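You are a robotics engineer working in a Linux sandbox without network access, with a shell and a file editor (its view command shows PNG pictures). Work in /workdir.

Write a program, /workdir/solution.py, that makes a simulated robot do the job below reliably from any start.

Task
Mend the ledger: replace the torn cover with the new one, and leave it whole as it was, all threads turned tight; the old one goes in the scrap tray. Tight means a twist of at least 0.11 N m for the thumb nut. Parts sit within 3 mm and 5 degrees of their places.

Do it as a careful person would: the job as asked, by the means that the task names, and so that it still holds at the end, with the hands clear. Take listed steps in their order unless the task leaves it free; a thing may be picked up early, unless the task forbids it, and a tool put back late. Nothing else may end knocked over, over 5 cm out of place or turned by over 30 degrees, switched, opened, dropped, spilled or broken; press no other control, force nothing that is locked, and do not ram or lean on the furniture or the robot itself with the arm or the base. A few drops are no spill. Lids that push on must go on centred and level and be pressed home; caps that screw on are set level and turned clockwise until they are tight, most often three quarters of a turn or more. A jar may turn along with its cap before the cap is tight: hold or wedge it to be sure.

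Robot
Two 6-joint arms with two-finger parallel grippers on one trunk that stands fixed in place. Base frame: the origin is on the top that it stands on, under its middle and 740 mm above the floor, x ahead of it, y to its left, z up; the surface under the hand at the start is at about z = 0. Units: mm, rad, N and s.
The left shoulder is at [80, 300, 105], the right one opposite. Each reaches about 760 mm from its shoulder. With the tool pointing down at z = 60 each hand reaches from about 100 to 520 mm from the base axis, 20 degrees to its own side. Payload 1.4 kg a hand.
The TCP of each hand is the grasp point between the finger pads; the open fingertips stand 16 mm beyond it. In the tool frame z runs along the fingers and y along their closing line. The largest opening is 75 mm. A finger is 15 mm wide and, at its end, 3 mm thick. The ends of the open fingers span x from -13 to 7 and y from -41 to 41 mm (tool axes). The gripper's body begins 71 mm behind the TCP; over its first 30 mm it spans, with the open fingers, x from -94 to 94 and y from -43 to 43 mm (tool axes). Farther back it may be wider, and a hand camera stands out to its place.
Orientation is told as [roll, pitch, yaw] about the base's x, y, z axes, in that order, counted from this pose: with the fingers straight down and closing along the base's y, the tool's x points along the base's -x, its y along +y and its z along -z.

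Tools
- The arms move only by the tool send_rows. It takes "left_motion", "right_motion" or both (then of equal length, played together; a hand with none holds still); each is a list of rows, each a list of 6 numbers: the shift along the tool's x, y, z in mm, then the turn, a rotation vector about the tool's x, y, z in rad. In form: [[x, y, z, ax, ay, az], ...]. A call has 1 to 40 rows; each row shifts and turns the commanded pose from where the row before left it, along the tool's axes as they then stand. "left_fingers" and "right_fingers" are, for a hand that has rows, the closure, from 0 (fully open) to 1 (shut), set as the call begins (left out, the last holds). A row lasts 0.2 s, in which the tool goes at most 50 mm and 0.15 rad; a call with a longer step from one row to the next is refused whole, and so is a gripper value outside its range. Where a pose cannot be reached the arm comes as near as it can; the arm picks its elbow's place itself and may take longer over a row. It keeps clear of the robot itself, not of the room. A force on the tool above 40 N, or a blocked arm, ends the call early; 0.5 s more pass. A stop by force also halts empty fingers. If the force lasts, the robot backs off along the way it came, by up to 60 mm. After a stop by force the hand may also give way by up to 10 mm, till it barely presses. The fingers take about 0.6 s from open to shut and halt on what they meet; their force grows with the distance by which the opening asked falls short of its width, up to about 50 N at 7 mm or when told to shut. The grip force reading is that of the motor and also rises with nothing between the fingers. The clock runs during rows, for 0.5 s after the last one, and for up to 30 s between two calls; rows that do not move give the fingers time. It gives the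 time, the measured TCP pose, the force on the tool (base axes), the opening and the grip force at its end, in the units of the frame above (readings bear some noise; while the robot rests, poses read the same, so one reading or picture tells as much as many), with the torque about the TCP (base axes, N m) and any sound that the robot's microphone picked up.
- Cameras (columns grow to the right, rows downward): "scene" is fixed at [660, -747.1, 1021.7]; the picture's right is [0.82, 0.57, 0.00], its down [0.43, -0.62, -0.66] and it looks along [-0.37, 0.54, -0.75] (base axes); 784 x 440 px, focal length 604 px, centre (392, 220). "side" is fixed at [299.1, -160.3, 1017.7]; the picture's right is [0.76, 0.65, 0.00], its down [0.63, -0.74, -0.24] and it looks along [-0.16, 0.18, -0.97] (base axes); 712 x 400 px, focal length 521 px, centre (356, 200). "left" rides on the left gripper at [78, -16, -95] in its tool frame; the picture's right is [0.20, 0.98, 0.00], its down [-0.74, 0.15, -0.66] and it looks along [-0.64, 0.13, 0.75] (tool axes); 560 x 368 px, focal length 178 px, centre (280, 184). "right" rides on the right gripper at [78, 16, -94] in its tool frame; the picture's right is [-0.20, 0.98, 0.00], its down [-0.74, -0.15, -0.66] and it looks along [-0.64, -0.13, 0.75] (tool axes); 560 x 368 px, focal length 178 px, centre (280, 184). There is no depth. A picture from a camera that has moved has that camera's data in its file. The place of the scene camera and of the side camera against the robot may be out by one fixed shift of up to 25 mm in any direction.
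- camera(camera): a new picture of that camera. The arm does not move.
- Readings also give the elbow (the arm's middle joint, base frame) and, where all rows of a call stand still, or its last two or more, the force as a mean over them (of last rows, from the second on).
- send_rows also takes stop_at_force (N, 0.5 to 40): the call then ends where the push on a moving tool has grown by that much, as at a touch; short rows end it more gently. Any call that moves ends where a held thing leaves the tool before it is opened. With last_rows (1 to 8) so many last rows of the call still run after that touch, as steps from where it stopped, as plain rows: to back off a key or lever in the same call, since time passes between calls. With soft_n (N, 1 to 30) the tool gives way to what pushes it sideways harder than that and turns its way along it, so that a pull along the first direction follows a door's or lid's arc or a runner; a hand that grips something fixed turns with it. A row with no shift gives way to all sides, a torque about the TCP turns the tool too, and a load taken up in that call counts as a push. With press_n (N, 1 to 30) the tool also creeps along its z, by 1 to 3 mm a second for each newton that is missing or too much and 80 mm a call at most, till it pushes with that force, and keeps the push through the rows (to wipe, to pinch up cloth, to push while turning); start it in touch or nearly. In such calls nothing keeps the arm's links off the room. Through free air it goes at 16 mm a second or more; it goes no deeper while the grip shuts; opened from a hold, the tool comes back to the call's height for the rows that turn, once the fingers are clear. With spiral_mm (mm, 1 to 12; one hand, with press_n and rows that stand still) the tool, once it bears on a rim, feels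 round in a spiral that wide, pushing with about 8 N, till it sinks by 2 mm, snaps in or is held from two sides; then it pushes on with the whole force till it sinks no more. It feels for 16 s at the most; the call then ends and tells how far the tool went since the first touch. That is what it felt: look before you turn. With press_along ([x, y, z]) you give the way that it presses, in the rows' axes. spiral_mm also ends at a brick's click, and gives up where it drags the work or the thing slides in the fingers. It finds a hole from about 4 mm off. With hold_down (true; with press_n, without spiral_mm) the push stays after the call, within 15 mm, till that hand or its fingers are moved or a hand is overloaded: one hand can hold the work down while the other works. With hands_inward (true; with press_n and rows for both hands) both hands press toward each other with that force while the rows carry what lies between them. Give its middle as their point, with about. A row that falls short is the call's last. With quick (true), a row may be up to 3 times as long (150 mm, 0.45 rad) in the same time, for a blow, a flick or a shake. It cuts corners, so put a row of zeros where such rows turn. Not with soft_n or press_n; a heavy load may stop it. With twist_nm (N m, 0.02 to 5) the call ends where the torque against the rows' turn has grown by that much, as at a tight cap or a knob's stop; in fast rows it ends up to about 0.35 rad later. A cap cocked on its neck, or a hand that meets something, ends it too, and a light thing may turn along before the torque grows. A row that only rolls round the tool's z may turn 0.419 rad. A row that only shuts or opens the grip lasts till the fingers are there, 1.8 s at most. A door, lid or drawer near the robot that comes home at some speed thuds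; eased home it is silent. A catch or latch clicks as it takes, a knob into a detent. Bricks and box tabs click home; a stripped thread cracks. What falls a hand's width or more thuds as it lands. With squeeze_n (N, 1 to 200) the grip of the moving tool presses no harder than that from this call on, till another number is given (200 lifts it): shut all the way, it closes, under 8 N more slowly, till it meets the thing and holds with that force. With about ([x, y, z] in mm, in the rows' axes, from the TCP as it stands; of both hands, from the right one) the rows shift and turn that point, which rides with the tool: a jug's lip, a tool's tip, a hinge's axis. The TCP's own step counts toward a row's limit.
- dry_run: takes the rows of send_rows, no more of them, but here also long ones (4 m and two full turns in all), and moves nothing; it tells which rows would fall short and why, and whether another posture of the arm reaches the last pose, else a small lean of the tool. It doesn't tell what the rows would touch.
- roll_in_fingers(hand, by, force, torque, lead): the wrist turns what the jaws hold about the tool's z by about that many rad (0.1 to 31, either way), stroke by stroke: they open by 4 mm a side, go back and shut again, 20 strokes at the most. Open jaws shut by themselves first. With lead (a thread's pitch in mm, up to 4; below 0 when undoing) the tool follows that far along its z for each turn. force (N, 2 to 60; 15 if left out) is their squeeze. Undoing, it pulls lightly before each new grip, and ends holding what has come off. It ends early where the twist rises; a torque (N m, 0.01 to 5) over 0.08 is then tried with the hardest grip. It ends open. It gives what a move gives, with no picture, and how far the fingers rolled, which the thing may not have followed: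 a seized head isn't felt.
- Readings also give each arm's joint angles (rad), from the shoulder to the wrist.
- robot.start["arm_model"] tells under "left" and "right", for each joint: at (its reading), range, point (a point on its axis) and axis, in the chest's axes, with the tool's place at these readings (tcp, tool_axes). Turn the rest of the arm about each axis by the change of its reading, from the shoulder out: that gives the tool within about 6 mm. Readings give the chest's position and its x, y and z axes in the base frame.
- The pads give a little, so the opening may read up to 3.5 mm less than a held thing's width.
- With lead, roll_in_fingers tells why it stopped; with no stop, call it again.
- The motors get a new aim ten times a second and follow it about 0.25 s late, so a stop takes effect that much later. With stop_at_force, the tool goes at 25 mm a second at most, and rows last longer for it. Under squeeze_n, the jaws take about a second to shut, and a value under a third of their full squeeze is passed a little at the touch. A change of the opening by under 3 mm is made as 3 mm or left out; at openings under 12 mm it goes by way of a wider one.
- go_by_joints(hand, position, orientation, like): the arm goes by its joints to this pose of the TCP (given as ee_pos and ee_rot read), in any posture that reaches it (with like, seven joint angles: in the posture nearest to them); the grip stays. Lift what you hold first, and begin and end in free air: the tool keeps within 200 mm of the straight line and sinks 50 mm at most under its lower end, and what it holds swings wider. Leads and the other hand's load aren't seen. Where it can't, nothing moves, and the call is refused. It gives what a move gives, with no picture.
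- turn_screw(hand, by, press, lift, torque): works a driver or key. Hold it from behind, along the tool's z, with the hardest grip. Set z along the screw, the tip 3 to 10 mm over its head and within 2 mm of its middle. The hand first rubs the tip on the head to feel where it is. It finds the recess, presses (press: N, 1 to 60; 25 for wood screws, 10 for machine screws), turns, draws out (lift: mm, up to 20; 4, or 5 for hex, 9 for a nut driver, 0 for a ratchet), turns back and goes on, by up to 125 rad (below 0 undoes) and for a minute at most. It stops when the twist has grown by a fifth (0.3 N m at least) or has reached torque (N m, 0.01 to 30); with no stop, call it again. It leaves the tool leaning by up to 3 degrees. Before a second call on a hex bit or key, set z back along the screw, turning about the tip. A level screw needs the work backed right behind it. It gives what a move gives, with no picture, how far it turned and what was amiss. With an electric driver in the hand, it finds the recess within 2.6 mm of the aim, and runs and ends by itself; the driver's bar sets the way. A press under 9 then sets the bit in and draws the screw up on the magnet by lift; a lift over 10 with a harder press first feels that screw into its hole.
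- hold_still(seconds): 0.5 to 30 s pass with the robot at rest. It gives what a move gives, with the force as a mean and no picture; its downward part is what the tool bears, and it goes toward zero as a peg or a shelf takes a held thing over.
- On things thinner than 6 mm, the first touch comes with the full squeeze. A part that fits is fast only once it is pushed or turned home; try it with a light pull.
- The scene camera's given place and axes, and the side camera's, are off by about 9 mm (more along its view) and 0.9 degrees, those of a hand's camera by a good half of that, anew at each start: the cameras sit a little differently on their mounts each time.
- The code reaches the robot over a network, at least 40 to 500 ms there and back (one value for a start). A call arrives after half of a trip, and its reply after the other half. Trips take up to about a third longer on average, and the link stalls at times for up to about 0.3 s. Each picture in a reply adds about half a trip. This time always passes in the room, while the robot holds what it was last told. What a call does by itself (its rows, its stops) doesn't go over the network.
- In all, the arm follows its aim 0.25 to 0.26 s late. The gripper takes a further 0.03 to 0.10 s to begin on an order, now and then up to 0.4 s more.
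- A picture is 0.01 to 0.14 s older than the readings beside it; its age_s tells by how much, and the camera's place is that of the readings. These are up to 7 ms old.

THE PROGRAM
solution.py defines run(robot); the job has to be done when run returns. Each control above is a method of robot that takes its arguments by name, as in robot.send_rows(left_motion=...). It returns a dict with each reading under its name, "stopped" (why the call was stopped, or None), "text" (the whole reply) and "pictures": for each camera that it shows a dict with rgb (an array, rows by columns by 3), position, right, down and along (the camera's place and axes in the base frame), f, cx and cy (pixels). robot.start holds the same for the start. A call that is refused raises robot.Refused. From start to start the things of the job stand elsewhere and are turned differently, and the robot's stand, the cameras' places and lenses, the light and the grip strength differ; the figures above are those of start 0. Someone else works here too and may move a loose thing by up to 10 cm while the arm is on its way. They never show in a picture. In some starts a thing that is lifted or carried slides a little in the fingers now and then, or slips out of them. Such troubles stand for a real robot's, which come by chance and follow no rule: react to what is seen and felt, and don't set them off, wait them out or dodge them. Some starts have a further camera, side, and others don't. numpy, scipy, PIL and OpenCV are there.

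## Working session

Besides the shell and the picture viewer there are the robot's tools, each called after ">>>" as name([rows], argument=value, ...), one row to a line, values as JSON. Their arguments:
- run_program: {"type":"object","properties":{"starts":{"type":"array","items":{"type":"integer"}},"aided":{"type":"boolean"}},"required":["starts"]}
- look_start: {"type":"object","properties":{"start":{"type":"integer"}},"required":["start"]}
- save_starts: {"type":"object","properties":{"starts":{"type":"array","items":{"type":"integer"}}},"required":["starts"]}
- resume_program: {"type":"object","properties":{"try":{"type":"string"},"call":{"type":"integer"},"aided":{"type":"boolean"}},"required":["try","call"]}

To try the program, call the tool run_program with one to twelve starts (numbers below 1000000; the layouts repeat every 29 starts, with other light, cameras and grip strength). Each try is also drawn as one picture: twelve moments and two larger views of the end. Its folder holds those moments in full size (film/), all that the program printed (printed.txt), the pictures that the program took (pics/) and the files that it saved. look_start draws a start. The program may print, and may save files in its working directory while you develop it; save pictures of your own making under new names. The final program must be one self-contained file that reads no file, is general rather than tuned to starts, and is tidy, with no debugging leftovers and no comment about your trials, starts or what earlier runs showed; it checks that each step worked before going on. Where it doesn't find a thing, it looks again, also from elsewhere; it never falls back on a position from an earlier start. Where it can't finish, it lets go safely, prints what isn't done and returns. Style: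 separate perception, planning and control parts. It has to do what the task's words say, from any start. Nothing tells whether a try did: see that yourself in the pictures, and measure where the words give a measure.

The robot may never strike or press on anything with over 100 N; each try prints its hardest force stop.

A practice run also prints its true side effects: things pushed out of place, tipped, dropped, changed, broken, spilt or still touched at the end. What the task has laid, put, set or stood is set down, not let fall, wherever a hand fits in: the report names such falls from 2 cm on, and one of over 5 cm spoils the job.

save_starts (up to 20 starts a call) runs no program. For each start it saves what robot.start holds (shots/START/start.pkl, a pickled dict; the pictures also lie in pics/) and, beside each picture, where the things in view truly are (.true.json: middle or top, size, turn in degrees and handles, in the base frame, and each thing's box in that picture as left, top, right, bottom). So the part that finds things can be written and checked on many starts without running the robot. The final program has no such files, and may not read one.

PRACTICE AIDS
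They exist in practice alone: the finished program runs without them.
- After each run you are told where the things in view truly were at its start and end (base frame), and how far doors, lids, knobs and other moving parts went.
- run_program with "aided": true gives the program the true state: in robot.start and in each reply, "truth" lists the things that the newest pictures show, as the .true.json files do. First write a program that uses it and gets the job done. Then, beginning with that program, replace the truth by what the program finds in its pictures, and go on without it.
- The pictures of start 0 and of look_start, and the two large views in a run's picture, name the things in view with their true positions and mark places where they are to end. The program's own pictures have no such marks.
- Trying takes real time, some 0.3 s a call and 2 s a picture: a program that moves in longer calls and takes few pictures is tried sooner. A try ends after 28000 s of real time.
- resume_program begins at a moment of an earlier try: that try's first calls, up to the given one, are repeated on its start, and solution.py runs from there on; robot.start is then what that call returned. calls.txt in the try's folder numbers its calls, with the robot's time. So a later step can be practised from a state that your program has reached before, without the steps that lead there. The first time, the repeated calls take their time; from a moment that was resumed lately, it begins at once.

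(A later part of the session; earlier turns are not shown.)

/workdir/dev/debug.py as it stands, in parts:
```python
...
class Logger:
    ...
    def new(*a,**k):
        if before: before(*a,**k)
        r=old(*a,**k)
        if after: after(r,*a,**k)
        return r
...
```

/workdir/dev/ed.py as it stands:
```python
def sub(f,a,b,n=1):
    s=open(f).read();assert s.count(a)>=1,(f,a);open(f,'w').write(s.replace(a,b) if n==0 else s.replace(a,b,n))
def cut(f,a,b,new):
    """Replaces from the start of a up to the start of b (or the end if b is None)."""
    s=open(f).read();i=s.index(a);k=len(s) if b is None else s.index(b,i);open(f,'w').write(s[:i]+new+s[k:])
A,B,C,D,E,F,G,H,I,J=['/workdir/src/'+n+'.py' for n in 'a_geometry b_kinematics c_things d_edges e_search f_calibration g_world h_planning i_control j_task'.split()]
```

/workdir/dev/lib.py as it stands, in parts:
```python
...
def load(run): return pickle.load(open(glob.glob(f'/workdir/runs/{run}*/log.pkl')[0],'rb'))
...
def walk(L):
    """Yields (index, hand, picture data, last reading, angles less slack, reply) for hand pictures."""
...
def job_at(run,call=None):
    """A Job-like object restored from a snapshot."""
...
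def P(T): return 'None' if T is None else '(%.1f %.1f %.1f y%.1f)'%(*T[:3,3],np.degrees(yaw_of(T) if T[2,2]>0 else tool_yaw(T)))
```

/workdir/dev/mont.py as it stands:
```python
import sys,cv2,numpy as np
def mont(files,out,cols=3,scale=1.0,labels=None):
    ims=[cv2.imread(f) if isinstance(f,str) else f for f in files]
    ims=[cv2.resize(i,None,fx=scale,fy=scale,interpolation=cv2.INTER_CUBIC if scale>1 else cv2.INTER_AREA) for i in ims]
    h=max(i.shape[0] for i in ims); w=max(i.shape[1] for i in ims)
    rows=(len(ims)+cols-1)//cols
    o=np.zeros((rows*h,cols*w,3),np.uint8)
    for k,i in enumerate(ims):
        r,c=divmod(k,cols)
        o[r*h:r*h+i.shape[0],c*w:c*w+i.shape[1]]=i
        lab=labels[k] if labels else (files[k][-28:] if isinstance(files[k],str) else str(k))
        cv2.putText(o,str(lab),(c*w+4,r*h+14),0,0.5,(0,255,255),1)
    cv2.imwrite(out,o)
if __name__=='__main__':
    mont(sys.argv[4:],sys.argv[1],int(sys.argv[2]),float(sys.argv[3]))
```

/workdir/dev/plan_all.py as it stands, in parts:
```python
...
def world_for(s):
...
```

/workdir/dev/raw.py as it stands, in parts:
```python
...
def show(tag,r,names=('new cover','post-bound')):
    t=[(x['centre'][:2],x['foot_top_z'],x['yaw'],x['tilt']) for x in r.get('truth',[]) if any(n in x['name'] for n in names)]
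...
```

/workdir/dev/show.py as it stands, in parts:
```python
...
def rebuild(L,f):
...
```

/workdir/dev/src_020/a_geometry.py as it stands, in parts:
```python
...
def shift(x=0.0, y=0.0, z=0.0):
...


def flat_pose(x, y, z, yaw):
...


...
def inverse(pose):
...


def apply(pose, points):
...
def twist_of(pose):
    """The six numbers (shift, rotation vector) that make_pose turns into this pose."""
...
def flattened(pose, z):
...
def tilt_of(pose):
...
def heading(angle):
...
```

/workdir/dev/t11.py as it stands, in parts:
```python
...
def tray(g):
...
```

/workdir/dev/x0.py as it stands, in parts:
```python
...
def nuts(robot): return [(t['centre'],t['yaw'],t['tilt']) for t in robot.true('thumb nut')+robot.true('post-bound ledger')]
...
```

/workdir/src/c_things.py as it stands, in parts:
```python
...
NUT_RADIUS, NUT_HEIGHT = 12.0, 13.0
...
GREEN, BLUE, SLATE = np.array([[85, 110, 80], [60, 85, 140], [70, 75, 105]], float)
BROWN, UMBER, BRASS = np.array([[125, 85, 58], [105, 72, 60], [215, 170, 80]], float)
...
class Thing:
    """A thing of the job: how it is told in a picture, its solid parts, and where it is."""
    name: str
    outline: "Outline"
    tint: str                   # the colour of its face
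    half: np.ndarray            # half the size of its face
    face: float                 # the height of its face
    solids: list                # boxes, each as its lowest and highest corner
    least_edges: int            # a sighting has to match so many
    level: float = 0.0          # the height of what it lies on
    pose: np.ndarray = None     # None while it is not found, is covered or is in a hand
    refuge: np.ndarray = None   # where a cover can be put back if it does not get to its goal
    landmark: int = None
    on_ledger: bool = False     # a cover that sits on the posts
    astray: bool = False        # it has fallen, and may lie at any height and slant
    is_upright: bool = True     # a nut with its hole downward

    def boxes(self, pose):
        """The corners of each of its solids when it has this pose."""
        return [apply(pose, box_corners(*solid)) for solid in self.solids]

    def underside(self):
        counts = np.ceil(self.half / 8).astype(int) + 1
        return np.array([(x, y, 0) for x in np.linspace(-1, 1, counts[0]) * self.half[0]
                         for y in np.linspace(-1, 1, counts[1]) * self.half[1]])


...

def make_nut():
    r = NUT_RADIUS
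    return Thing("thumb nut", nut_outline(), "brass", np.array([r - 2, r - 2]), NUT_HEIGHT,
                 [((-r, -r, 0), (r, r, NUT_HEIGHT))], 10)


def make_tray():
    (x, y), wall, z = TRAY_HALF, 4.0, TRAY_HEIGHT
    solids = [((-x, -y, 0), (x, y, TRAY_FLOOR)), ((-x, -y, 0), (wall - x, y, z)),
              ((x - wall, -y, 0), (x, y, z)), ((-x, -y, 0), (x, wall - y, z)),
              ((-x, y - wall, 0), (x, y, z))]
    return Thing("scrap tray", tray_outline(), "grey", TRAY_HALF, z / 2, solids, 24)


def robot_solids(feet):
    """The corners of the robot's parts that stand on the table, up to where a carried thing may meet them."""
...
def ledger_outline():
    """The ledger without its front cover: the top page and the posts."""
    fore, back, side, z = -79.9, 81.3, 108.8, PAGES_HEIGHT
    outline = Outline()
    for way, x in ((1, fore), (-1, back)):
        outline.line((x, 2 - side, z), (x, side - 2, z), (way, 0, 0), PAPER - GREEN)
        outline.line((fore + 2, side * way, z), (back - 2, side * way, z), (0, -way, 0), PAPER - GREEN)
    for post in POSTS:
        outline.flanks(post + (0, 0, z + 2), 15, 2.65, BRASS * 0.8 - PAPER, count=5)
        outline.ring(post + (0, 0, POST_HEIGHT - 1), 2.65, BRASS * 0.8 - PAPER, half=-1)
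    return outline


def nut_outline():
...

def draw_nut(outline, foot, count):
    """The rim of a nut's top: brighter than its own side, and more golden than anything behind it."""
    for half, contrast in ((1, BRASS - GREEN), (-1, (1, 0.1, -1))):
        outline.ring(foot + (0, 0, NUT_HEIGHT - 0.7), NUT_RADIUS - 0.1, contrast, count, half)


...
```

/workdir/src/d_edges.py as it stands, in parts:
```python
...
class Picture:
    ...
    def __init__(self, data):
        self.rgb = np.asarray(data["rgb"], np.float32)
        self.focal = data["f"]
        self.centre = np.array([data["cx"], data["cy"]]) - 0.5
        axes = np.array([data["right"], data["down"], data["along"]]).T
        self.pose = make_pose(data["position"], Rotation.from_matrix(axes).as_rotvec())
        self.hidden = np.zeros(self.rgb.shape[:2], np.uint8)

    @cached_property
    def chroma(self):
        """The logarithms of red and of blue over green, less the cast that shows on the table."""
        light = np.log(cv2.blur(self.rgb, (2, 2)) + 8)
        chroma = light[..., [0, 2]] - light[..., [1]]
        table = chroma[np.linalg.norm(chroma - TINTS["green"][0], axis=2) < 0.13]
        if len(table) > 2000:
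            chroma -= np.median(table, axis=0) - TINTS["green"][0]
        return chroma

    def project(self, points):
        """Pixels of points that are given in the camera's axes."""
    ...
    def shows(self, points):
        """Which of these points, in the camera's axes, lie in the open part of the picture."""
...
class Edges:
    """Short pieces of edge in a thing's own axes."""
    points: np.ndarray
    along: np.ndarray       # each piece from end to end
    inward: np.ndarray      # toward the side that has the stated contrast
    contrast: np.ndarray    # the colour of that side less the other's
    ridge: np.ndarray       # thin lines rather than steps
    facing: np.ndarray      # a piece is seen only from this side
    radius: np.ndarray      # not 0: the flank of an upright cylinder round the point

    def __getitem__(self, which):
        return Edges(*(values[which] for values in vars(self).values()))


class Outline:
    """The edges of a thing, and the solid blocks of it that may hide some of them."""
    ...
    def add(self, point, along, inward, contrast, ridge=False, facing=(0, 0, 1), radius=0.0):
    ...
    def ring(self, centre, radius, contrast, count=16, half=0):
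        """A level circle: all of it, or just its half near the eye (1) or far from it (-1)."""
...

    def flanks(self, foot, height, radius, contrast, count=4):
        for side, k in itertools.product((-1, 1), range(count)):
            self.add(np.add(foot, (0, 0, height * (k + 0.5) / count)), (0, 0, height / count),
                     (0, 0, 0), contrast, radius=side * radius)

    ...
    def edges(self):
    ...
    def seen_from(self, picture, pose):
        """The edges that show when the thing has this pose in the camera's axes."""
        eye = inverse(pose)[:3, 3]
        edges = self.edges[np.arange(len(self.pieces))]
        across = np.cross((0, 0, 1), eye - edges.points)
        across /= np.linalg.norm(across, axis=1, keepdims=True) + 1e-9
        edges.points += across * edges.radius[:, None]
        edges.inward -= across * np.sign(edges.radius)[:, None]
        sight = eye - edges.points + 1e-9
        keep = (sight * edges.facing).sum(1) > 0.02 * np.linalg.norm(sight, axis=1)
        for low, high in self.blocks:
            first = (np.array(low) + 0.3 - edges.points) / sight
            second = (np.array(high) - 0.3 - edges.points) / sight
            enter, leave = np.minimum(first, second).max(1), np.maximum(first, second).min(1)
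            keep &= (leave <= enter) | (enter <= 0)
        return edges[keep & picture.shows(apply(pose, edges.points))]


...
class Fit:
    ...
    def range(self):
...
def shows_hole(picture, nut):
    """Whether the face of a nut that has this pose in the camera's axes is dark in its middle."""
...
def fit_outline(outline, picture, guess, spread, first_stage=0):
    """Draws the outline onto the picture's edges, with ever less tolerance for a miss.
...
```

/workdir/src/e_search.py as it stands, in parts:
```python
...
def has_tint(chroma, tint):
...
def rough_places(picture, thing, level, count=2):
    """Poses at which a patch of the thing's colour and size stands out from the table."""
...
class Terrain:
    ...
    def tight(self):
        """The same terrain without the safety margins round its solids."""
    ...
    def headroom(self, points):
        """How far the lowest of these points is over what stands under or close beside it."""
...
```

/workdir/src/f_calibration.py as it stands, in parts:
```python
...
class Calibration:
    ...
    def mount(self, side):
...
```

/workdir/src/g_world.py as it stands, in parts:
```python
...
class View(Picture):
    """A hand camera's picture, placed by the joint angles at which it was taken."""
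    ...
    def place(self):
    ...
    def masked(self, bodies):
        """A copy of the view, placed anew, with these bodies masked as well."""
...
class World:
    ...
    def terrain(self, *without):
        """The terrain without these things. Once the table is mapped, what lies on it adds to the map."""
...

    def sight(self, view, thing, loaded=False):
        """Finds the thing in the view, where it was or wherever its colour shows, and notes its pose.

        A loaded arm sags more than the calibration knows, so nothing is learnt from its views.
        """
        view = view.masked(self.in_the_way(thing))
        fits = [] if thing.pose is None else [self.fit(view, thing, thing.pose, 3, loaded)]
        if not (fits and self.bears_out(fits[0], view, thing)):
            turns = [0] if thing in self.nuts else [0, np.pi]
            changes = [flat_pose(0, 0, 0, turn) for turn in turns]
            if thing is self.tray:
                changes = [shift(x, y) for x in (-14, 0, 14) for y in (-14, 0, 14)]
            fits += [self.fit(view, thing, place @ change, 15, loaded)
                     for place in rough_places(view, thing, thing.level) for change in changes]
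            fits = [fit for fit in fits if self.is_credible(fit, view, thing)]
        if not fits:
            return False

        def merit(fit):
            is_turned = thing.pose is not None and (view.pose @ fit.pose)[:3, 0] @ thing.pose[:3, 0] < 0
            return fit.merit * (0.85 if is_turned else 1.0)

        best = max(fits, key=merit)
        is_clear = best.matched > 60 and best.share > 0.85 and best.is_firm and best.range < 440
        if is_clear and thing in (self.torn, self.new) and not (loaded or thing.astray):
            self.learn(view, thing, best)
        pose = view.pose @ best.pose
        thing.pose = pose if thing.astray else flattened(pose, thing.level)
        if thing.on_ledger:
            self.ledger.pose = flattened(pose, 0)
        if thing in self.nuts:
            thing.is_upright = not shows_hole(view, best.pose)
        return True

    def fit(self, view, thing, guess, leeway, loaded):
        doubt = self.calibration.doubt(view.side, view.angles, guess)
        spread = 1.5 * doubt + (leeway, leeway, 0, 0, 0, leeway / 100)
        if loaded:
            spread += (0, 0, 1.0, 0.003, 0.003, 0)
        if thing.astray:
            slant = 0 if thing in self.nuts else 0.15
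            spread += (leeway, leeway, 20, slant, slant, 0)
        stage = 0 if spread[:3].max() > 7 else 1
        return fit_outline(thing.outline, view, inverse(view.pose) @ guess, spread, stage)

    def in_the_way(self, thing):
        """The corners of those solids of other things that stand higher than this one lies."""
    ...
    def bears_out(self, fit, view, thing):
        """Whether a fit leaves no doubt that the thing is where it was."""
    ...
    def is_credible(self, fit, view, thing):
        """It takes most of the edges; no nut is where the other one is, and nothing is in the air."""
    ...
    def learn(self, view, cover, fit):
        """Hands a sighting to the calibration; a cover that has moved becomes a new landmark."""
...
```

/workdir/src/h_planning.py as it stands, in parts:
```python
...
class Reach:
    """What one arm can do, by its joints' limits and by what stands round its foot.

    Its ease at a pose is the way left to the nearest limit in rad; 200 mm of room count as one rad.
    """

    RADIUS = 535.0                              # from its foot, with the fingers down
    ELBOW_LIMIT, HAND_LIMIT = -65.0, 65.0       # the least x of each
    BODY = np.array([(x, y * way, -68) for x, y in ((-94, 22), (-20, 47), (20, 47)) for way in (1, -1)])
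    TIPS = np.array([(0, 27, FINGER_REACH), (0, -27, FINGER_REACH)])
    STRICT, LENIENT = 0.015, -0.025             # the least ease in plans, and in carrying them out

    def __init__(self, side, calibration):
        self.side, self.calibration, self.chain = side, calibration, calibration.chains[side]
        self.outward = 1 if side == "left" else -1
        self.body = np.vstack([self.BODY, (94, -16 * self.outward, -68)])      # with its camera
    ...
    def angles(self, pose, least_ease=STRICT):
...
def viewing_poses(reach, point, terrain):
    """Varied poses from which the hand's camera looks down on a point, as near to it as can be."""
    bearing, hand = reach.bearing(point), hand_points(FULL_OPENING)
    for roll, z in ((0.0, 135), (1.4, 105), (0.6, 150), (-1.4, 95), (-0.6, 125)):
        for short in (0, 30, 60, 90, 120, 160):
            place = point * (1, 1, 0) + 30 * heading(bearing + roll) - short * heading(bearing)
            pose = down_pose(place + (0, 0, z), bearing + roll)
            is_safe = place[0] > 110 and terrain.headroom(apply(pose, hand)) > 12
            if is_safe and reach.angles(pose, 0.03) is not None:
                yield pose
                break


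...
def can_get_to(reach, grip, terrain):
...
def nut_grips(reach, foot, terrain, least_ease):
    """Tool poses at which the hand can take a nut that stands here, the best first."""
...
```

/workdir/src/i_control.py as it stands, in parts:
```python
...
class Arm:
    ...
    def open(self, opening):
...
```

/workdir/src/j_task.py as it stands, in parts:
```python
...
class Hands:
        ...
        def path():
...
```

```bash
cd /workdir; grep -h -E "held thumb nut" runs/02[037]_start*/trace.txt | wc -l; grep -E "held thumb nut" runs/02[037]_start*/trace.txt | awk '{x=$0; sub(/.*nut \[/,"",x); split(x,a," "); if ($0 ~ /None/ || (a[1]>1||a[1]<-1||a[3]>3.2||a[3]<-2)) print}' | cut -c1-170 | head -40
```

```text
402
runs/020_start1/trace.txt: 81 held thumb nut [-1.1 -0.1 -1.5 | 0.0 -0.0 0.0] <302 22 39 y75 t0> <168 59 56 y-163 t1>
runs/020_start1/trace.txt: 84 held thumb nut [-1.1 -0.1 -1.4 | 0.0 -0.0 0.0] <302 22 39 y75 t0> <116 139 13 y164 t1>
runs/020_start1/trace.txt:485 held thumb nut [-1.1 -0.1 -0.8 | 0.0 -0.0 0.0] <324 88 0 y98 t0> <177 78 55 y128 t0>
runs/020_start26/trace.txt:129 held thumb nut [-1.2 0.2 -3.1 | -0.0 -0.0 0.0] <369 103 55 y-125 t1> <207 128 0 y122 t0>
runs/020_start26/trace.txt:133 held thumb nut [-1.2 0.1 -3.1 | 0.0 -0.0 0.0] <457 147 19 y132 t1> <207 128 0 y122 t0>
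runs/020_start3/trace.txt: 76 held thumb nut [-1.1 -0.2 -1.8 | 0.0 -0.0 0.0] <363 49 39 y85 t0> <226 60 56 y-156 t1>
runs/020_start3/trace.txt: 79 held thumb nut [-0.9 -0.2 -2.2 | 0.0 -0.0 0.0] <363 49 39 y85 t0> <122 79 15 y73 t1>
runs/020_start5/trace.txt:130 held thumb nut [-1.0 0.1 -2.2 | -0.0 -0.0 0.0] <320 -24 55 y-156 t1> <109 71 0 y77 t0>
runs/020_start5/trace.txt:133 held thumb nut [-1.1 0.1 -2.2 | -0.0 -0.0 0.0] <398 30 19 y160 t1> <109 71 0 y77 t0>
runs/023_start0/trace.txt:132 held thumb nut [-0.7 0.1 -2.3 | -0.0 -0.0 0.0] <397 143 57 y-135 t1> <160 126 0 y86 t0>
runs/023_start11/trace.txt:321 held thumb nut [-0.9 -0.1 -5.9 | 0.0 -0.0 -0.0] <285 146 52 y-128 t0> <150 106 39 y159 t0>
runs/023_start11/trace.txt:323 held thumb nut [-1.0 -0.1 -6.0 | 0.0 -0.0 -0.0] <284 149 50 y-111 t0> <150 106 39 y159 t0>
runs/023_start26/trace.txt:131 held thumb nut [-1.0 0.1 -2.5 | -0.0 -0.0 0.0] <369 104 56 y-126 t1> <208 126 0 y122 t0>
runs/023_start26/trace.txt:135 held thumb nut [-1.0 0.1 -2.6 | -0.0 -0.0 0.0] <458 143 18 y130 t1> <208 126 0 y122 t0>
runs/023_start6/trace.txt:379 held thumb nut [4.9 0.2 -4.2 | 0.0 0.0 0.0] <391 26 12 y-178 t180> <144 132 39 y-146 t0>
runs/023_start6/trace.txt:384 held thumb nut None <282 153 55 y-58 t180> <144 132 39 y-146 t0>
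runs/023_start6/trace.txt:406 held thumb nut None <284 151 55 y-58 t180> <144 132 39 y-146 t0>
runs/023_start6/trace.txt:428 held thumb nut None <283 151 55 y-58 t180> <144 132 39 y-146 t0>
runs/023_start6/trace.txt:476 held thumb nut None <282 153 51 y-58 t179> <144 132 39 y-145 t0>
runs/023_start6/trace.txt:497 held thumb nut None <282 153 49 y-61 t179> <144 132 39 y-145 t0>
runs/023_start6/trace.txt:513 held thumb nut None <282 152 50 y-61 t179> <144 132 39 y-145 t0>
runs/023_start6/trace.txt:556 held thumb nut None <281 152 48 y-60 t177> <144 132 39 y-145 t0>
runs/023_start6/trace.txt:577 held thumb nut None <283 152 51 y-61 t177> <144 132 39 y-145 t0>
runs/023_start6/trace.txt:598 held thumb nut None <282 151 50 y-60 t177> <144 132 39 y-145 t0>
runs/023_start6/trace.txt:646 held thumb nut None <282 151 52 y-59 t179> <144 132 39 y-145 t0>
runs/023_start6/trace.txt:669 held thumb nut None <283 152 52 y-60 t178> <144 132 39 y-145 t0>
runs/023_start6/trace.txt:691 held thumb nut None <283 151 51 y-60 t179> <144 132 39 y-145 t0>
runs/023_start6/trace.txt:740 held thumb nut None <283 152 53 y-61 t180> <144 132 39 y-145 t0>
runs/023_start6/trace.txt:763 held thumb nut None <285 152 53 y-61 t180> <144 132 39 y-145 t0>
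runs/023_start6/trace.txt:785 held thumb nut None <282 152 50 y-61 t180> <144 132 39 y-145 t0>
runs/023_start6/trace.txt:832 held thumb nut None <281 152 50 y-61 t180> <144 132 39 y-145 t0>
runs/023_start6/trace.txt:854 held thumb nut None <284 151 54 y-61 t180> <144 132 39 y-145 t0>
runs/023_start6/trace.txt:875 held thumb nut None <283 152 50 y-61 t180> <144 132 39 y-145 t0>
runs/023_start8/trace.txt:133 held thumb nut [-0.7 -0.0 -2.4 | 0.0 -0.0 0.0] <389 75 17 y114 t1> <105 138 0 y99 t0>
runs/027_start19/trace.txt:134 held thumb nut [-0.7 -0.1 -2.1 | 0.0 -0.0 0.0] <472 178 17 y118 t1> <172 129 0 y85 t0>
runs/027_start23/trace.txt:222 held thumb nut [0.2 0.3 3.4 | -0.0 -0.0 0.0] <370 81 0 y97 t0> <219 110 12 y-158 t0>
runs/027_start24/trace.txt:124 held thumb nut [-0.9 -0.1 -6.1 | 0.0 -0.0 0.0] <308 57 48 y-136 t0> <106 107 0 y94 t0>
runs/027_start24/trace.txt:127 held thumb nut [-1.0 -0.1 -5.6 | 0.0 -0.0 -0.0] <414 32 18 y151 t1> <106 107 0 y94 t0>
runs/027_start24/trace.txt:243 held thumb nut [-5.1 -1.4 7.6 | 0.0 -0.0 -0.0] <415 32 0 y150 t0> <174 43 53 y-141 t6>
runs/027_start24/trace.txt:255 held thumb nut None <415 32 0 y150 t0> <162 33 49 y-7 t26>
```

```bash
cd /workdir/dev; cat > q13.py <<'E'
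from plan_all import *
w,R,front=world_for(24)
w.torn.pose=w.new.pose=w.ledger.pose=w.tray.pose=None;w.green[:]=True;T=w.terrain()
print('    '+''.join('%4d'%y for y in range(420,-21,-20)))
for x in range(-40,261,20):
    s='%4d'%x
    for y in range(420,-21,-20):
        f=np.array([x,y,0.]);c=''
        for h,r in R.items():
            g=[g for g in nut_grips(r,f,T.tight(),Reach.LENIENT)]
            c+=h[0] if any(can_get_to(r,k,T) for k in g) else ('?' if g else '')
        near=min(R.values(),key=lambda r:np.linalg.norm(r.chain.foot-f));n=0
        for p in viewing_poses(near,f,T):
            cam=p@w.calibration.mount(near.side);pic=View(dict(rgb=np.zeros((368,560,3)),f=178,cx=280,cy=184,position=[0,0,0],right=[1,0,0],down=[0,1,0],along=[0,0,1]),near.side,near.angles(p),42,w.calibration)
            n+=bool(pic.shows(apply(inverse(pic.pose),f[None]+[0,0,13]))[0])
        s+='%4s'%((c or '.')+str(n))
    print(s)
E
time python3 q13.py
```

```text
     420 400 380 360 340 320 300 280 260 240 220 200 180 160 140 120 100  80  60  40  20   0 -20
 -40  .0  .0  .0  .0  .0  .0  .0  .0  .0  .0  .0  .0  .0  .0  .0  .0  .0  .0  .0  .0  .0  .0  .0
 -20  .0  .0  .0  .0  .0  .1  .1  .0  .0  .0  .0  .0  .0  .0  .0  .0  .0  .0  .0  .0  .0  .0  .0
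   0  .0  .0  .0  .0  .1  .1  .2  .0  .0  .0  .0  .0  .0  .0  .0  .0  .0  .0  .0  .0  .0  .0  .0
  20  .0  .0  .0  .0  .0  .1  .2  .1  .0  .0  .0  .0  .0  .0  .0  .0  .0  .0  .0  .0  .0  .0  .0
  40  .0  .0  .0  .0  .1  .2  .2  .2  .1  .0  .0  .0  .0  .0  .0  .0  .0  .0  .0  .0  .0  .0  .0
  60  .0  .0  .0  .0  .0  .0  .0  .0  .0  .0  .0  .0  .0 lr0 lr0 lr0 lr0 lr0 lr0  .0  .0  .0  .0
  80  .0  .0  .0  .0  .0  .0  .0  .0  .0  .0  .0  .0  .0 lr0 lr0 lr0 lr0 lr0 lr0 lr0 lr0 lr0 lr0
 100  l2  .3  .2  .2  .1  .0  .0  .0  .0  .1  .2  l3 lr2 lr2 lr2 lr2 lr2 lr2 lr2 lr2 lr2 lr2 lr2
 120  l4  l4  .4  .2  .2  .3  .3  .2  .2  .2  l4  l4 lr4 lr4 lr4 lr4 lr4 lr4 lr3 lr3 lr3 lr3 lr3
 140  l5  l5  l5  l5  .3  .3  .3  .2  .2  l5  l5  l5 lr5 lr5 lr5 lr4 lr4 lr4 lr4 lr4 lr4 lr5 lr4
 160  l5  l5  l5  l5  l5  l5  l5  l5  l5  l5  l5  l5 lr5 lr5 lr5 lr5 lr5 lr5 lr5 lr5 lr5 lr5 lr5
 180  l5  l5  l5  l5  l5  l5  l5  l5  l5  l5  l5  l5 lr5 lr5 lr5 lr5 lr5 lr5 lr5 lr5 lr5 lr5 lr5
 200  l5  l5  l5  l5  l5  l5  l5  l5  l5  l5  l5  l5  l5 lr5 lr5 lr5 lr5 lr5 lr5 lr5 lr5 lr5 lr5
 220  l5  l5  l5  l5  l5  l5  l5  l5  l5  l5  l5  l5  l5 lr5 lr5 lr5 lr5 lr5 lr5 lr5 lr5 lr5 lr5
 240  l5  l5  l5  l5  l5  l5  l5  l5  l5  l5  l5  l5  l5 lr5 lr5 lr5 lr5 lr5 lr5 lr5 lr5 lr5 lr5
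 260  l5  l5  l5  l5  l5  l5  l5  l5  l5  l5  l5  l5  l5  l5 lr5 lr5 lr5 lr5 lr5 lr5 lr5 lr5 lr5
real	0m24.352s
user	0m24.355s
sys	0m0.067s
```

```bash
cd /workdir; python3 - <<'E'
import sys;sys.path.insert(0,'dev')
from ed import *
sub(H,"ELBOW_LIMIT, HAND_LIMIT = -65.0, 65.0 ","ELBOW_LIMIT, HAND_LIMIT = -65.0, -10.0")
sub(H,"is_safe = place[0] > 110 and terrain.headroom(apply(pose, hand)) > 12\n            if is_safe and reach","if terrain.headroom(apply(pose, hand)) > 12 and reach")
E
cd dev; python3 q13.py; cat terr.py; K=311 python3 terr.py 027_start24 027_start20 027_start17 027_start21
```

```text
     420 400 380 360 340 320 300 280 260 240 220 200 180 160 140 120 100  80  60  40  20   0 -20
 -40  .2  .2  .1  .0  .0  .0  .0  .0  .1  .1  .1  .1  .1  .1  .3  .2  .2  .2  .3  .1  .1  .1  .1
 -20  .2  .2  .2  .0  .1  .1  .1  .1  .1  .1  .1  .1  .2  .3  .2  .2  .3  .2  .2  .1  .1  .1  .1
   0  l3  l3  l3  .3  .1  .1  .2  .1  .1  .1  .3  l3 lr3 lr3 lr3 ?r4 ?r3  r4  .2  .3  .2  .2  .2
  20  l4  l3  .4  .3  .2  .1  .2  .2  .2  .2  .3  .3 lr4 lr3 lr5 lr5 ?r5  r4  .4  .3  .3  .2  .3
  40  .5  .5  .3  .3  .2  .2  .2  .2  .2  .4  .3  .5  .5 lr5 lr5 lr5 lr4 lr4  .4  .3  .3  .3  .3
  60  .5  .5  .3  .4  .2  .2  .0  .2  .2  .4  .3  .5  .5 lr5 lr5 lr5 lr4 lr4 lr4  .4  .3  .3  .3
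  80  .5  .5  .3  .4  .2  .0  .0  .1  .1  .3  .3  .5  .5 lr5 lr5 lr5 lr4 lr4 lr4 lr4 lr4 lr5 lr4
 100  l5  .5  .3  .3  .2  .1  .0  .1  .2  .3  .4  l5 lr5 lr5 lr5 lr5 lr4 lr4 lr4 lr4 lr5 lr4 lr5
 120  l5  l5  .5  .3  .3  .3  .3  .2  .3  .4  l5  l5 lr5 lr5 lr5 lr5 lr5 lr5 lr5 lr5 lr5 lr4 lr5
 140  l5  l5  l5  l5  .3  .3  .3  .2  .3  l5  l5  l5 lr5 lr5 lr5 lr5 lr5 lr5 lr5 lr5 lr5 lr5 lr5
 160  l5  l5  l5  l5  l5  l5  l5  l5  l5  l5  l5  l5 lr5 lr5 lr5 lr5 lr5 lr5 lr5 lr5 lr5 lr5 lr5
 180  l5  l5  l5  l5  l5  l5  l5  l5  l5  l5  l5  l5 lr5 lr5 lr5 lr5 lr5 lr5 lr5 lr5 lr5 lr5 lr5
 200  l5  l5  l5  l5  l5  l5  l5  l5  l5  l5  l5  l5  l5 lr5 lr5 lr5 lr5 lr5 lr5 lr5 lr5 lr5 lr5
 220  l5  l5  l5  l5  l5  l5  l5  l5  l5  l5  l5  l5  l5 lr5 lr5 lr5 lr5 lr5 lr5 lr5 lr5 lr5 lr5
 240  l5  l5  l5  l5  l5  l5  l5  l5  l5  l5  l5  l5  l5 lr5 lr5 lr5 lr5 lr5 lr5 lr5 lr5 lr5 lr5
 260  l5  l5  l5  l5  l5  l5  l5  l5  l5  l5  l5  l5  l5  l5 lr5 lr5 lr5 lr5 lr5 lr5 lr5 lr5 lr5
from lib import *
ims=[];lab=[]
for run in sys.argv[1:]:
    d=glob.glob(f'/workdir/runs/{run}*')[0];S=pickle.load(open(d+'/snap.pkl','rb'));k=sorted(S)[int(__import__('os').environ.get('K',1))];s=S[k]
    w=job_at(d.split('/')[-1],k).world
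    for t,v in zip([w.torn,w.new,w.ledger,w.tray]+w.nuts,s['things']): vars(t).update(v)
    T=w.terrain();im=np.zeros((*T.heights.shape,3),np.uint8);im[w.green]=(60,120,60);im[T.heights>0]=(200,200,200);im[T.heights>70]=(200,60,60);im[T.heights>100]=(60,60,220);im[T.room>28]=(60,180,60)
    im=cv2.resize(im,None,fx=2,fy=2,interpolation=0)
    L=load(run);seen={}
    for n,_,r in L:
        for t in r.get('truth') or []:
            if t['name'] in('pocket volume','sorting stand','teak book case'): seen[(t['name'],round(t['centre'][1]/20))]=t
    for t in seen.values():
        c=apply(true_pose(t),box_corners((-t['size'][0]/2,-t['size'][1]/2,0),(t['size'][0]/2,t['size'][1]/2,0)));cv2.polylines(im,[cv2.convexHull(((c[:,:2]-Plan.LOW)/2.5)[:,::-1].astype(np.int32))],True,(0,255,255))
    ims.append(im[::-1,::-1].copy());lab.append(run)
mont(ims,'/workdir/view/m.png',3,1,lab)Traceback (most recent call last):
  File "/workdir/dev/terr.py", line 4, in <module>
    d=glob.glob(f'/workdir/runs/{run}*')[0];S=pickle.load(open(d+'/snap.pkl','rb'));k=sorted(S)[int(__import__('os').environ.get('K',1))];s=S[k]
                                                                                      ~~~~~~~~~^^^^^^^^^^^^^^^^^^^^^^^^^^^^^^^^^^^^^^^^^^
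IndexError: list index out of range
```

```bash
cd /workdir/dev; K=5 python3 terr.py 027_start24 027_start20 027_start17 027_start21 027_start13 027_start14
```

```text
(no output)
```

View /workdir/view/m.png

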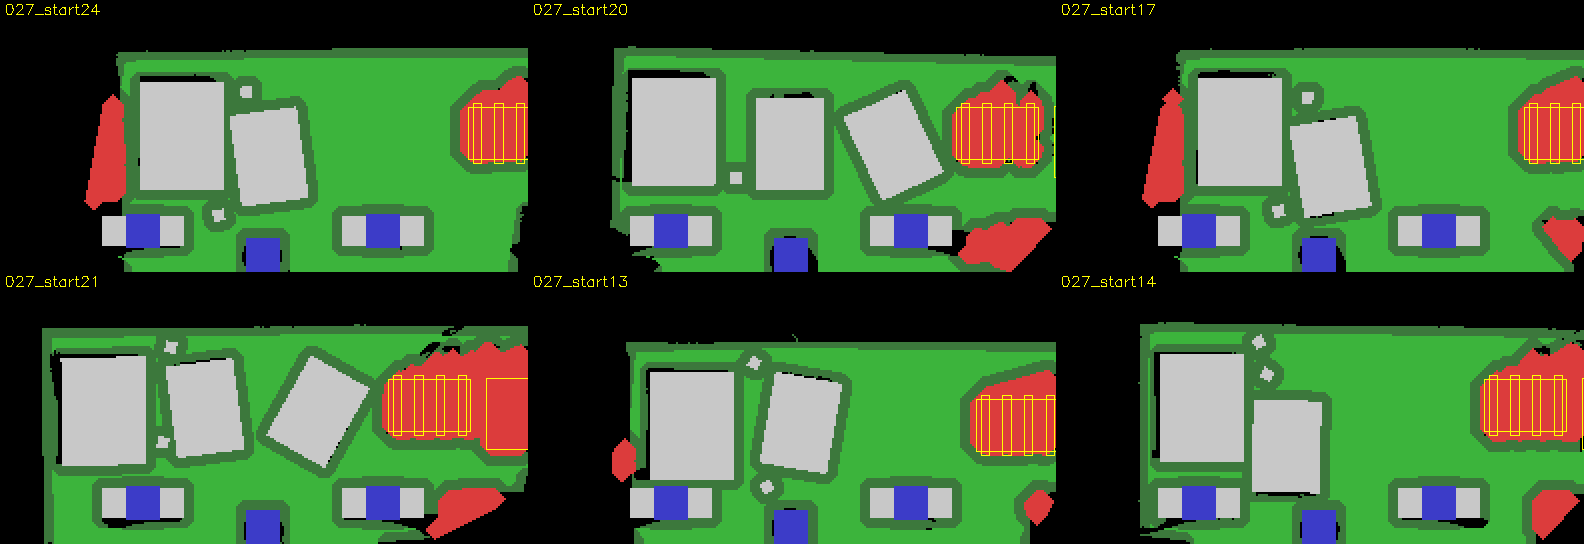

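```bash
cd /workdir/dev; cat > q14.py <<'E'
from lib import *
run='027_start20';L=load(run);j=job_at(run,76);ims=[];lab=[]
for i,h,d,last,q,r in walk(L):
    if i<76: continue
    v=View(d,h,q,last[h+'_gripper_width'],j.calibration);c=apply(inverse(v.pose),np.array([[192,135,12.]]))
    if not v.shows(c)[0] or np.linalg.norm(c)>300: continue
    u=v.project(c)[0].astype(int);im=np.pad(v.rgb,((60,60),(60,60),(0,0)))[u[1]+30:u[1]+90,u[0]+30:u[0]+90]
    m=np.pad(has_tint(v.chroma,'brass'),60)[u[1]+30:u[1]+90,u[0]+30:u[0]+90]
    im=cv2.resize(im.astype(np.uint8)[:,:,::-1],None,fx=4,fy=4,interpolation=cv2.INTER_CUBIC)
    cs,_=cv2.findContours(cv2.resize(m.astype(np.uint8),None,fx=4,fy=4,interpolation=0),1,1);cv2.drawContours(im,cs,-1,(255,0,255),1)
    ims.append(im);lab.append(f'{i} r{np.linalg.norm(c):.0f}')
print(len(ims));mont(ims[:18],'/workdir/view/m.png',6,1,lab[:18])
E
python3 q14.py
```

```text
65
```

View /workdir/view/m.png

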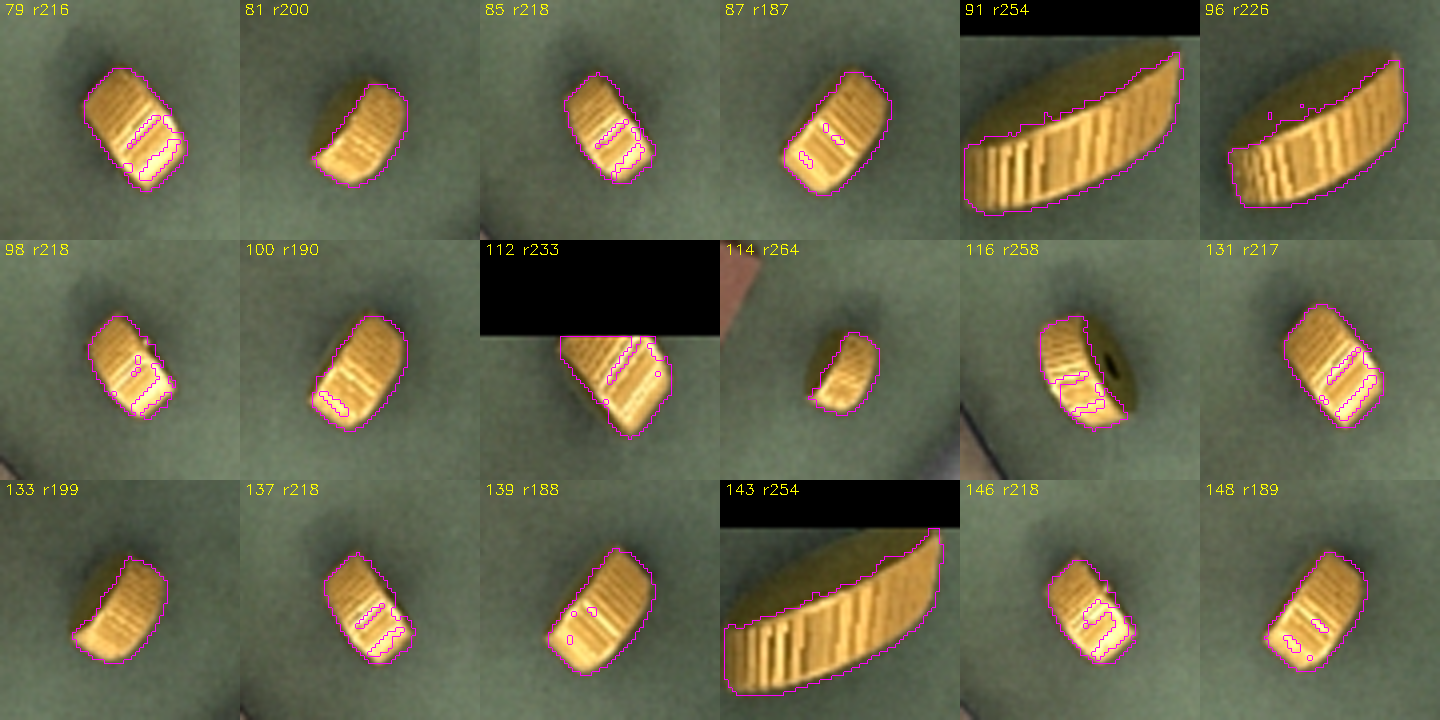

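```bash
cd /workdir; python3 - <<'E'
import sys;sys.path.insert(0,'dev')
from ed import *
sub(C,'''    is_upright: bool = True     # a nut with its hole downward
''','''    is_upright: bool = True     # a nut with its hole downward
    is_on_side: bool = False    # a nut that lies with its axis along its x
''')
cut(C,"def make_nut():","def make_tray",'''def make_nut():
    nut = Thing("thumb nut", None, "brass", np.full(2, NUT_RADIUS - 2), 0.0, [], 10)
    dress_nut(nut, is_on_side=False)
    return nut


def dress_nut(nut, is_on_side):
    """Gives the nut the looks that it has on one of its faces, or on its side."""
    r = NUT_RADIUS
    nut.is_on_side, nut.is_upright = is_on_side, nut.is_upright and not is_on_side
    nut.outline, nut.face = (nut_band_outline(), 1.5 * r) if is_on_side else (nut_outline(), NUT_HEIGHT)
    nut.solids = [((-r, -r, 0), (r, r, 2 * r if is_on_side else NUT_HEIGHT))]


''')
sub(C,'''def draw_nut(outline, foot, count):''','''def held_nut_outline():
    """With the rim of its underside as well, a close look tells how a nut leans."""
    outline = nut_outline()
    outline.ring(np.array([0, 0, 0.4]), NUT_RADIUS - 0.1, (1, 0.1, -1), 24, half=1)
    return outline


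def nut_band_outline():
    """The bright, knurled band of a nut that lies on its side."""
    outline, centre = Outline(), np.array([0, 0, NUT_RADIUS])
    half = np.array([NUT_HEIGHT / 2 - 0.3, 0, 0])
    for angle, way in itertools.product(np.arange(20) * np.pi / 10, (1, -1)):
        outward = np.roll(heading(angle), 1)
        outline.add(centre + NUT_RADIUS * outward + way * half, np.cross((2.4, 0, 0), outward), -way * half,
                    BRASS - GREEN, facing=outward)
    outline.flanks(centre - 0.8 * half, centre + 0.8 * half, NUT_RADIUS, BRASS - GREEN, count=3)
    return outline


def draw_nut(outline, foot, count):''')
sub(C,"outline.flanks(post + (0, 0, z + 2), 15, 2.65,","outline.flanks(post + (0, 0, z + 2), post + (0, 0, z + 17), 2.65,")
cut(D,"    def flanks(self","    @cached_property\n    def edges",'''    def flanks(self, start, end, radius, contrast, count):
        """Both sides of a cylinder round this line, wherever they show."""
        for side, k in itertools.product((-1, 1), range(count)):
            self.add(start + (end - start) * (k + 0.5) / count, (end - start) / count, (0, 0, 0), contrast,
                     radius=side * radius)

''')
sub(D,"across = np.cross((0, 0, 1), eye - edges.points)","across = np.cross(edges.along, eye - edges.points)")
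sub(D,"# not 0: the flank of an upright cylinder round the point","# not 0: the flank of a cylinder round the piece")
cut(G,"    def sight(self, view, thing, loaded=False):","    def fit(self",'''    def sight(self, view, thing, loaded=False):
        """Finds the thing in the view, where it was or wherever its colour shows, and notes its pose.

        A loaded arm sags more than the calibration knows, so nothing is learnt from its views.
        """
        view = view.masked(self.in_the_way(thing))
        best = self.best_fit(view, thing, loaded)
        if thing in self.nuts:
            best = self.tell_lie(view, thing, best)
        if best is None:
            return False
        is_clear = best.matched > 60 and best.share > 0.85 and best.is_firm and best.range < 440
        if is_clear and thing in (self.torn, self.new) and not (loaded or thing.astray):
            self.learn(view, thing, best)
        pose = view.pose @ best.pose
        thing.pose = pose if thing.astray else flattened(pose, thing.level)
        if thing.on_ledger:
            self.ledger.pose = flattened(pose, 0)
        return True

    def best_fit(self, view, thing, loaded=False):
        def merit(fit):
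            is_turned = thing.pose is not None and (view.pose @ fit.pose)[:3, 0] @ thing.pose[:3, 0] < 0
            return fit.merit * (0.85 if is_turned else 1.0)

        fits = [] if thing.pose is None else [self.fit(view, thing, thing.pose, 3, loaded)]
        if fits and self.bears_out(fits[0], view, thing):
            return fits[0]
        turns = [0, np.pi]
        if thing in self.nuts:
            turns = np.arange(6 if thing.is_on_side else 1) * np.pi / 6
        changes = [flat_pose(0, 0, 0, turn) for turn in turns]
        if thing is self.tray:
            changes = [shift(x, y) for x in (-14, 0, 14) for y in (-14, 0, 14)]
        fits += [self.fit(view, thing, place @ change, 15, loaded)
                 for place in rough_places(view, thing, thing.level) for change in changes]
        return max((fit for fit in fits if self.is_credible(fit, view, thing)), key=merit, default=None)

    def tell_lie(self, view, nut, fit):
        """Finds out which way up a nut lies, given its fit as it was; gives the fit that holds, or None."""
        if nut.astray or nut.is_on_side:
            was = copy.copy(nut)
            dress_nut(nut, not nut.is_on_side)
            rival = self.best_fit(view, nut)
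            if rival is not None and (fit is None or rival.share > fit.share):
                fit = rival
            else:
                vars(nut).update(vars(was))
        if fit is not None and not nut.is_on_side:
            nut.is_upright = not shows_hole(view, fit.pose)
        return fit

''')
E
cd dev; cat > q15.py <<'E'
from lib import *
import os
def views(run,first,snap,true,last_call=9999):
    L=load(run);j=job_at(run,snap);w=j.world
    for i,h,d,last,q,r in walk(L):
        if not first<=i<=last_call: continue
        v=View(d,h,q,last[h+'_gripper_width'],j.calibration);c=apply(inverse(v.pose),np.array([true]))
        if v.shows(c)[0] and np.linalg.norm(c)<330: yield i,j,v,np.linalg.norm(c)
def trial(run,first,snap,true,k,last_call=9999,n=22):
    for i,j,v,rng in itertools.islice(views(run,first,snap,true,last_call),n):
        w=j.world;nut=w.nuts[k];out=f'{run} {i} r{rng:.0f}'
        for side in(False,True):
            dress_nut(nut,side);nut.astray=True;nut.pose=None;nut.level=0
            vv=v.masked(w.in_the_way(nut));f=w.best_fit(vv,nut)
            out+=' | '+('-' if f is None else '%d/%.2f %s t%.0f'%(f.matched,f.share,P(vv.pose@f.pose),np.degrees(tilt_of(vv.pose@f.pose))))
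        print(out)
trial('027_start20',76,76,(192,135,12),0)
trial('027_start17',84,135,(108,101,7),0,212)
trial('027_start24',277,279,(38,156,7),0,n=8)
trial('026_start6',0,170,(440,89,7),1,8)
E
python3 q15.py
```

```text
027_start20 79 r216 | - | -
027_start20 81 r200 | - | 25/0.96 (193.1 131.8 4.7 y89.1) t0
027_start20 85 r218 | - | 25/0.96 (194.2 135.5 -0.6 y90.2) t0
027_start20 87 r187 | - | 26/1.00 (194.1 133.2 4.0 y88.9) t0
027_start20 91 r254 | - | 23/1.00 (199.5 130.2 5.5 y92.3) t0
027_start20 96 r226 | - | 24/0.92 (196.8 131.5 4.7 y91.6) t0
027_start20 98 r218 | - | 25/0.96 (194.0 136.4 1.1 y90.9) t0
027_start20 100 r190 | - | 24/0.92 (193.8 133.7 1.9 y90.4) t0
027_start20 112 r233 | - | 12/0.92 (196.5 141.7 4.7 y12.5) t0
027_start20 114 r264 | - | 23/0.96 (192.4 131.1 5.7 y86.6) t0
027_start20 116 r258 | - | 26/1.00 (193.3 138.2 4.6 y91.5) t0
027_start20 131 r217 | - | -
027_start20 133 r199 | - | 25/0.96 (193.1 131.7 4.0 y88.2) t0
027_start20 137 r218 | - | 25/0.96 (194.0 135.6 0.1 y90.1) t0
027_start20 139 r188 | - | 25/0.96 (194.0 133.6 4.1 y89.7) t0
027_start20 143 r254 | - | 22/1.00 (199.3 130.8 5.2 y91.8) t0
027_start20 146 r218 | - | -
027_start20 148 r189 | - | 23/0.88 (193.7 133.2 3.7 y90.0) t0
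027_start20 152 r218 | - | 25/0.96 (193.9 136.1 2.2 y89.5) t0
027_start20 154 r187 | - | 25/0.96 (194.1 133.7 3.6 y89.6) t0
027_start20 158 r254 | - | 22/1.00 (198.1 130.9 4.7 y92.8) t0
027_start20 163 r226 | - | 24/0.92 (197.2 131.5 4.1 y91.8) t0
027_start17 84 r190 | 24/1.00 (108.0 102.5 5.3 y0.0) t0 | -
027_start17 87 r258 | 23/1.00 (112.0 97.0 4.4 y0.0) t0 | -
027_start17 89 r249 | 23/1.00 (111.7 97.5 3.6 y0.0) t0 | -
027_start17 92 r244 | 23/1.00 (112.8 97.0 4.0 y0.0) t0 | -
027_start17 98 r245 | 23/1.00 (112.1 97.0 4.0 y0.0) t0 | -
027_start17 106 r245 | 23/1.00 (111.9 97.0 3.6 y0.0) t0 | -
027_start17 117 r248 | 23/1.00 (111.4 97.4 3.2 y0.0) t0 | -
027_start17 128 r264 | 23/1.00 (113.8 95.9 5.1 y0.0) t0 | -
027_start17 141 r194 | 24/1.00 (109.8 98.2 3.4 y0.0) t0 | -
027_start17 143 r178 | 24/1.00 (109.8 98.6 2.3 y0.0) t0 | -
027_start17 148 r194 | 24/1.00 (109.6 98.1 3.6 y0.0) t0 | -
027_start17 162 r285 | 24/1.00 (113.4 92.8 8.4 y-0.0) t0 | -
027_start17 209 r158 | 24/1.00 (108.5 101.8 3.6 y0.0) t0 | -
027_start17 211 r143 | 24/1.00 (108.9 101.3 2.0 y0.0) t0 | -
027_start24 277 r139 | 22/1.00 (37.5 156.4 2.1 y0.0) t0 | -
026_start6 4 r152 | 24/1.00 (439.7 89.0 4.2 y-0.0) t0 | -
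026_start6 6 r134 | 24/1.00 (439.7 89.4 3.2 y-0.0) t0 | -
```

```bash
cd /workdir; python3 - <<'E'
import sys;sys.path.insert(0,'dev')
from ed import *
sub(C,'''    nut.outline, nut.face = (nut_band_outline(), 1.5 * r) if is_on_side else (nut_outline(), NUT_HEIGHT)
''','''    nut.outline = nut_band_outline() if is_on_side else nut_outline()
    nut.face, nut.least_edges = (1.5 * r, 18) if is_on_side else (NUT_HEIGHT, 10)
''')
sub(C,"Thing(\"thumb nut\", None, \"brass\", np.full(2, NUT_RADIUS - 2), 0.0, [], 10)","Thing(\"thumb nut\", None, \"brass\", np.full(2, NUT_RADIUS - 2), 0.0, [], 0)")
sub(C,"NUT_HEIGHT - 0.7), NUT_RADIUS - 0.1,","NUT_HEIGHT - 0.7), NUT_RADIUS + 0.1,")
sub(C,"0.4]), NUT_RADIUS - 0.1,","0.4]), NUT_RADIUS + 0.1,")
sub(C,"centre + NUT_RADIUS * outward + way * half, np.cross((2.4, 0, 0), outward), -way * half,\n                    BRASS - GREEN, facing=outward)","centre + (NUT_RADIUS + 0.2) * outward + way * half, np.cross((2.4, 0, 0), outward),\n                    -way * half, BRASS - GREEN, facing=outward)")
sub(C,"centre + 0.8 * half, NUT_RADIUS,","centre + 0.8 * half, NUT_RADIUS + 0.2,")
sub(C,"np.array([NUT_HEIGHT / 2 - 0.3, 0, 0])","np.array([NUT_HEIGHT / 2 - 0.2, 0, 0])")
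E
cd dev; python3 q15.py | cut -c1-90 | awk 'NR%3==0'; cat > q16.py <<'E'
from lib import *
import os,re
from show import rebuild
def one(run):
    out=[];L=load(run);F=pickle.load(open(f'/workdir/runs/{run}/fits.pkl','rb'));j=job_at(run)
    for l in open(f'/workdir/runs/{run}/trace.txt'):
        if 'held thumb' not in l: continue
        c=int(l.split()[0]);f=[f for f in F if f['call']==c and len(f['edges']['points'])==48][0];o,p=rebuild(L,f)
        tilts=[int(x) for x in re.findall(r't(\d+)>',l)];mount=j.calibration.mount(L[c][1]['camera'])
        s=f'{run} {c} true {max(tilts)}'
        for st,sp in((1,(1,0.3,2.5,1e-3,0.05,1e-3)),):
            g=fit_outline(held_nut_outline(),p,f['guess'],sp,st);e=twist_of(inverse(f['guess'])@g.pose)
            out.append((s,g.matched,g.share,e[0],e[2],np.degrees(e[4]),max(tilts)))
    return out
if __name__=='__main__':
    from multiprocessing import Pool
    runs=[os.path.basename(d) for d in sorted(glob.glob('/workdir/runs/027_start*'))+sorted(glob.glob('/workdir/runs/023_start[0127]*'))]
    with Pool(2) as Q: R=sum(Q.map(one,runs),[])
    A=np.array([r[1:] for r in R]);ok=A[:,-1]<=1
    print(len(A),np.percentile(A[ok],[0,2,10,50,90,98,100],axis=0))
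    for r in R:
        if r[-1]>1 or abs(r[5])>3 or r[2]<.75: print(r[0],np.round(r[1:],2))
E
python3 q16.py
```

```text
027_start20 85 r218 | - | 25/0.96 (194.8 135.1 -4.0 y90.2) t0
027_start20 96 r226 | - | 24/0.92 (195.2 132.9 1.8 y91.6) t0
027_start20 112 r233 | - | -
027_start20 131 r217 | - | -
027_start20 139 r188 | - | 25/0.96 (194.4 134.1 1.2 y90.3) t0
027_start20 148 r189 | - | 23/0.88 (194.3 133.7 0.8 y90.0) t0
027_start20 158 r254 | - | 22/1.00 (195.8 132.3 1.7 y93.9) t0
027_start17 87 r258 | 23/1.00 (109.6 99.0 1.6 y0.0) t0 | -
027_start17 98 r245 | 23/1.00 (109.7 99.1 1.6 y0.0) t0 | -
027_start17 128 r264 | 23/1.00 (111.2 98.0 2.5 y0.0) t0 | -
027_start17 148 r194 | 24/1.00 (109.2 99.6 0.9 y0.0) t0 | -
027_start17 211 r143 | 24/1.00 (109.6 100.1 0.2 y0.0) t0 | -
026_start6 6 r134 | 24/1.00 (440.9 89.1 1.5 y-0.0) t0 | -
231 [[13.    0.78 -1.99 -6.54 -2.77  0.  ]
 [14.    0.83 -1.19 -2.18 -2.2   0.  ]
 [15.    0.88 -0.63 -1.21 -1.82  0.  ]
 [17.    1.    0.42  0.07 -0.75  0.  ]
 [18.    1.    1.19  1.08  0.1   1.  ]
 [19.    1.    1.7   1.64  0.32  1.  ]
 [19.    1.    2.86  2.65  0.55  1.  ]]
027_start14 134 true 2 [15.    0.88  0.2  -0.59 -1.37  2.  ]
027_start15 274 true 6 [18.    1.    0.52 -0.9   5.03  6.  ]
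027_start15 276 true 6 [16.    0.89  0.68 -1.05  4.95  6.  ]
027_start15 278 true 6 [18.    1.    0.68 -0.89  4.62  6.  ]
027_start17 274 true 2 [17.    1.    0.82 -0.24 -1.62  2.  ]
027_start22 132 true 3 [18.    1.   -0.04 -2.16 -2.26  3.  ]
027_start24 238 true 6 [16.    0.94  0.68  0.84 -3.62  6.  ]
027_start24 241 true 6 [15.    0.94  1.37  0.53 -4.66  6.  ]
027_start24 243 true 6 [13.    0.87  0.81  1.59 -5.01  6.  ]
027_start24 255 true 26 [ 9.    0.53 -0.98  0.81 -8.19 26.  ]
027_start24 258 true 27 [10.    0.62 -1.11  1.64 -9.43 27.  ]
027_start25 265 true 2 [17.    1.    0.18 -1.71 -1.24  2.  ]
027_start25 268 true 2 [15.    0.88 -0.02 -1.61 -0.99  2.  ]
027_start25 270 true 2 [15.    0.88  0.48 -2.18 -1.37  2.  ]
023_start0 135 true 2 [18.    1.   -0.07 -2.29 -1.58  2.  ]
023_start0 338 true 3 [17.    0.94  2.67 -0.79 -1.64  3.  ]
023_start0 360 true 6 [18.    1.   -0.19 -0.73  3.85  6.  ]
023_start0 364 true 6 [16.    0.89  0.07 -0.72  3.05  6.  ]
023_start0 366 true 6 [15.    0.88 -0.04 -1.06  3.93  6.  ]
023_start11 82 true 2 [16.    0.94  0.12  0.03 -1.29  2.  ]
023_start11 85 true 2 [17.    1.    0.24 -0.12 -1.47  2.  ]
023_start7 133 true 2 [14.    0.88  2.28  0.    1.6   2.  ]
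```

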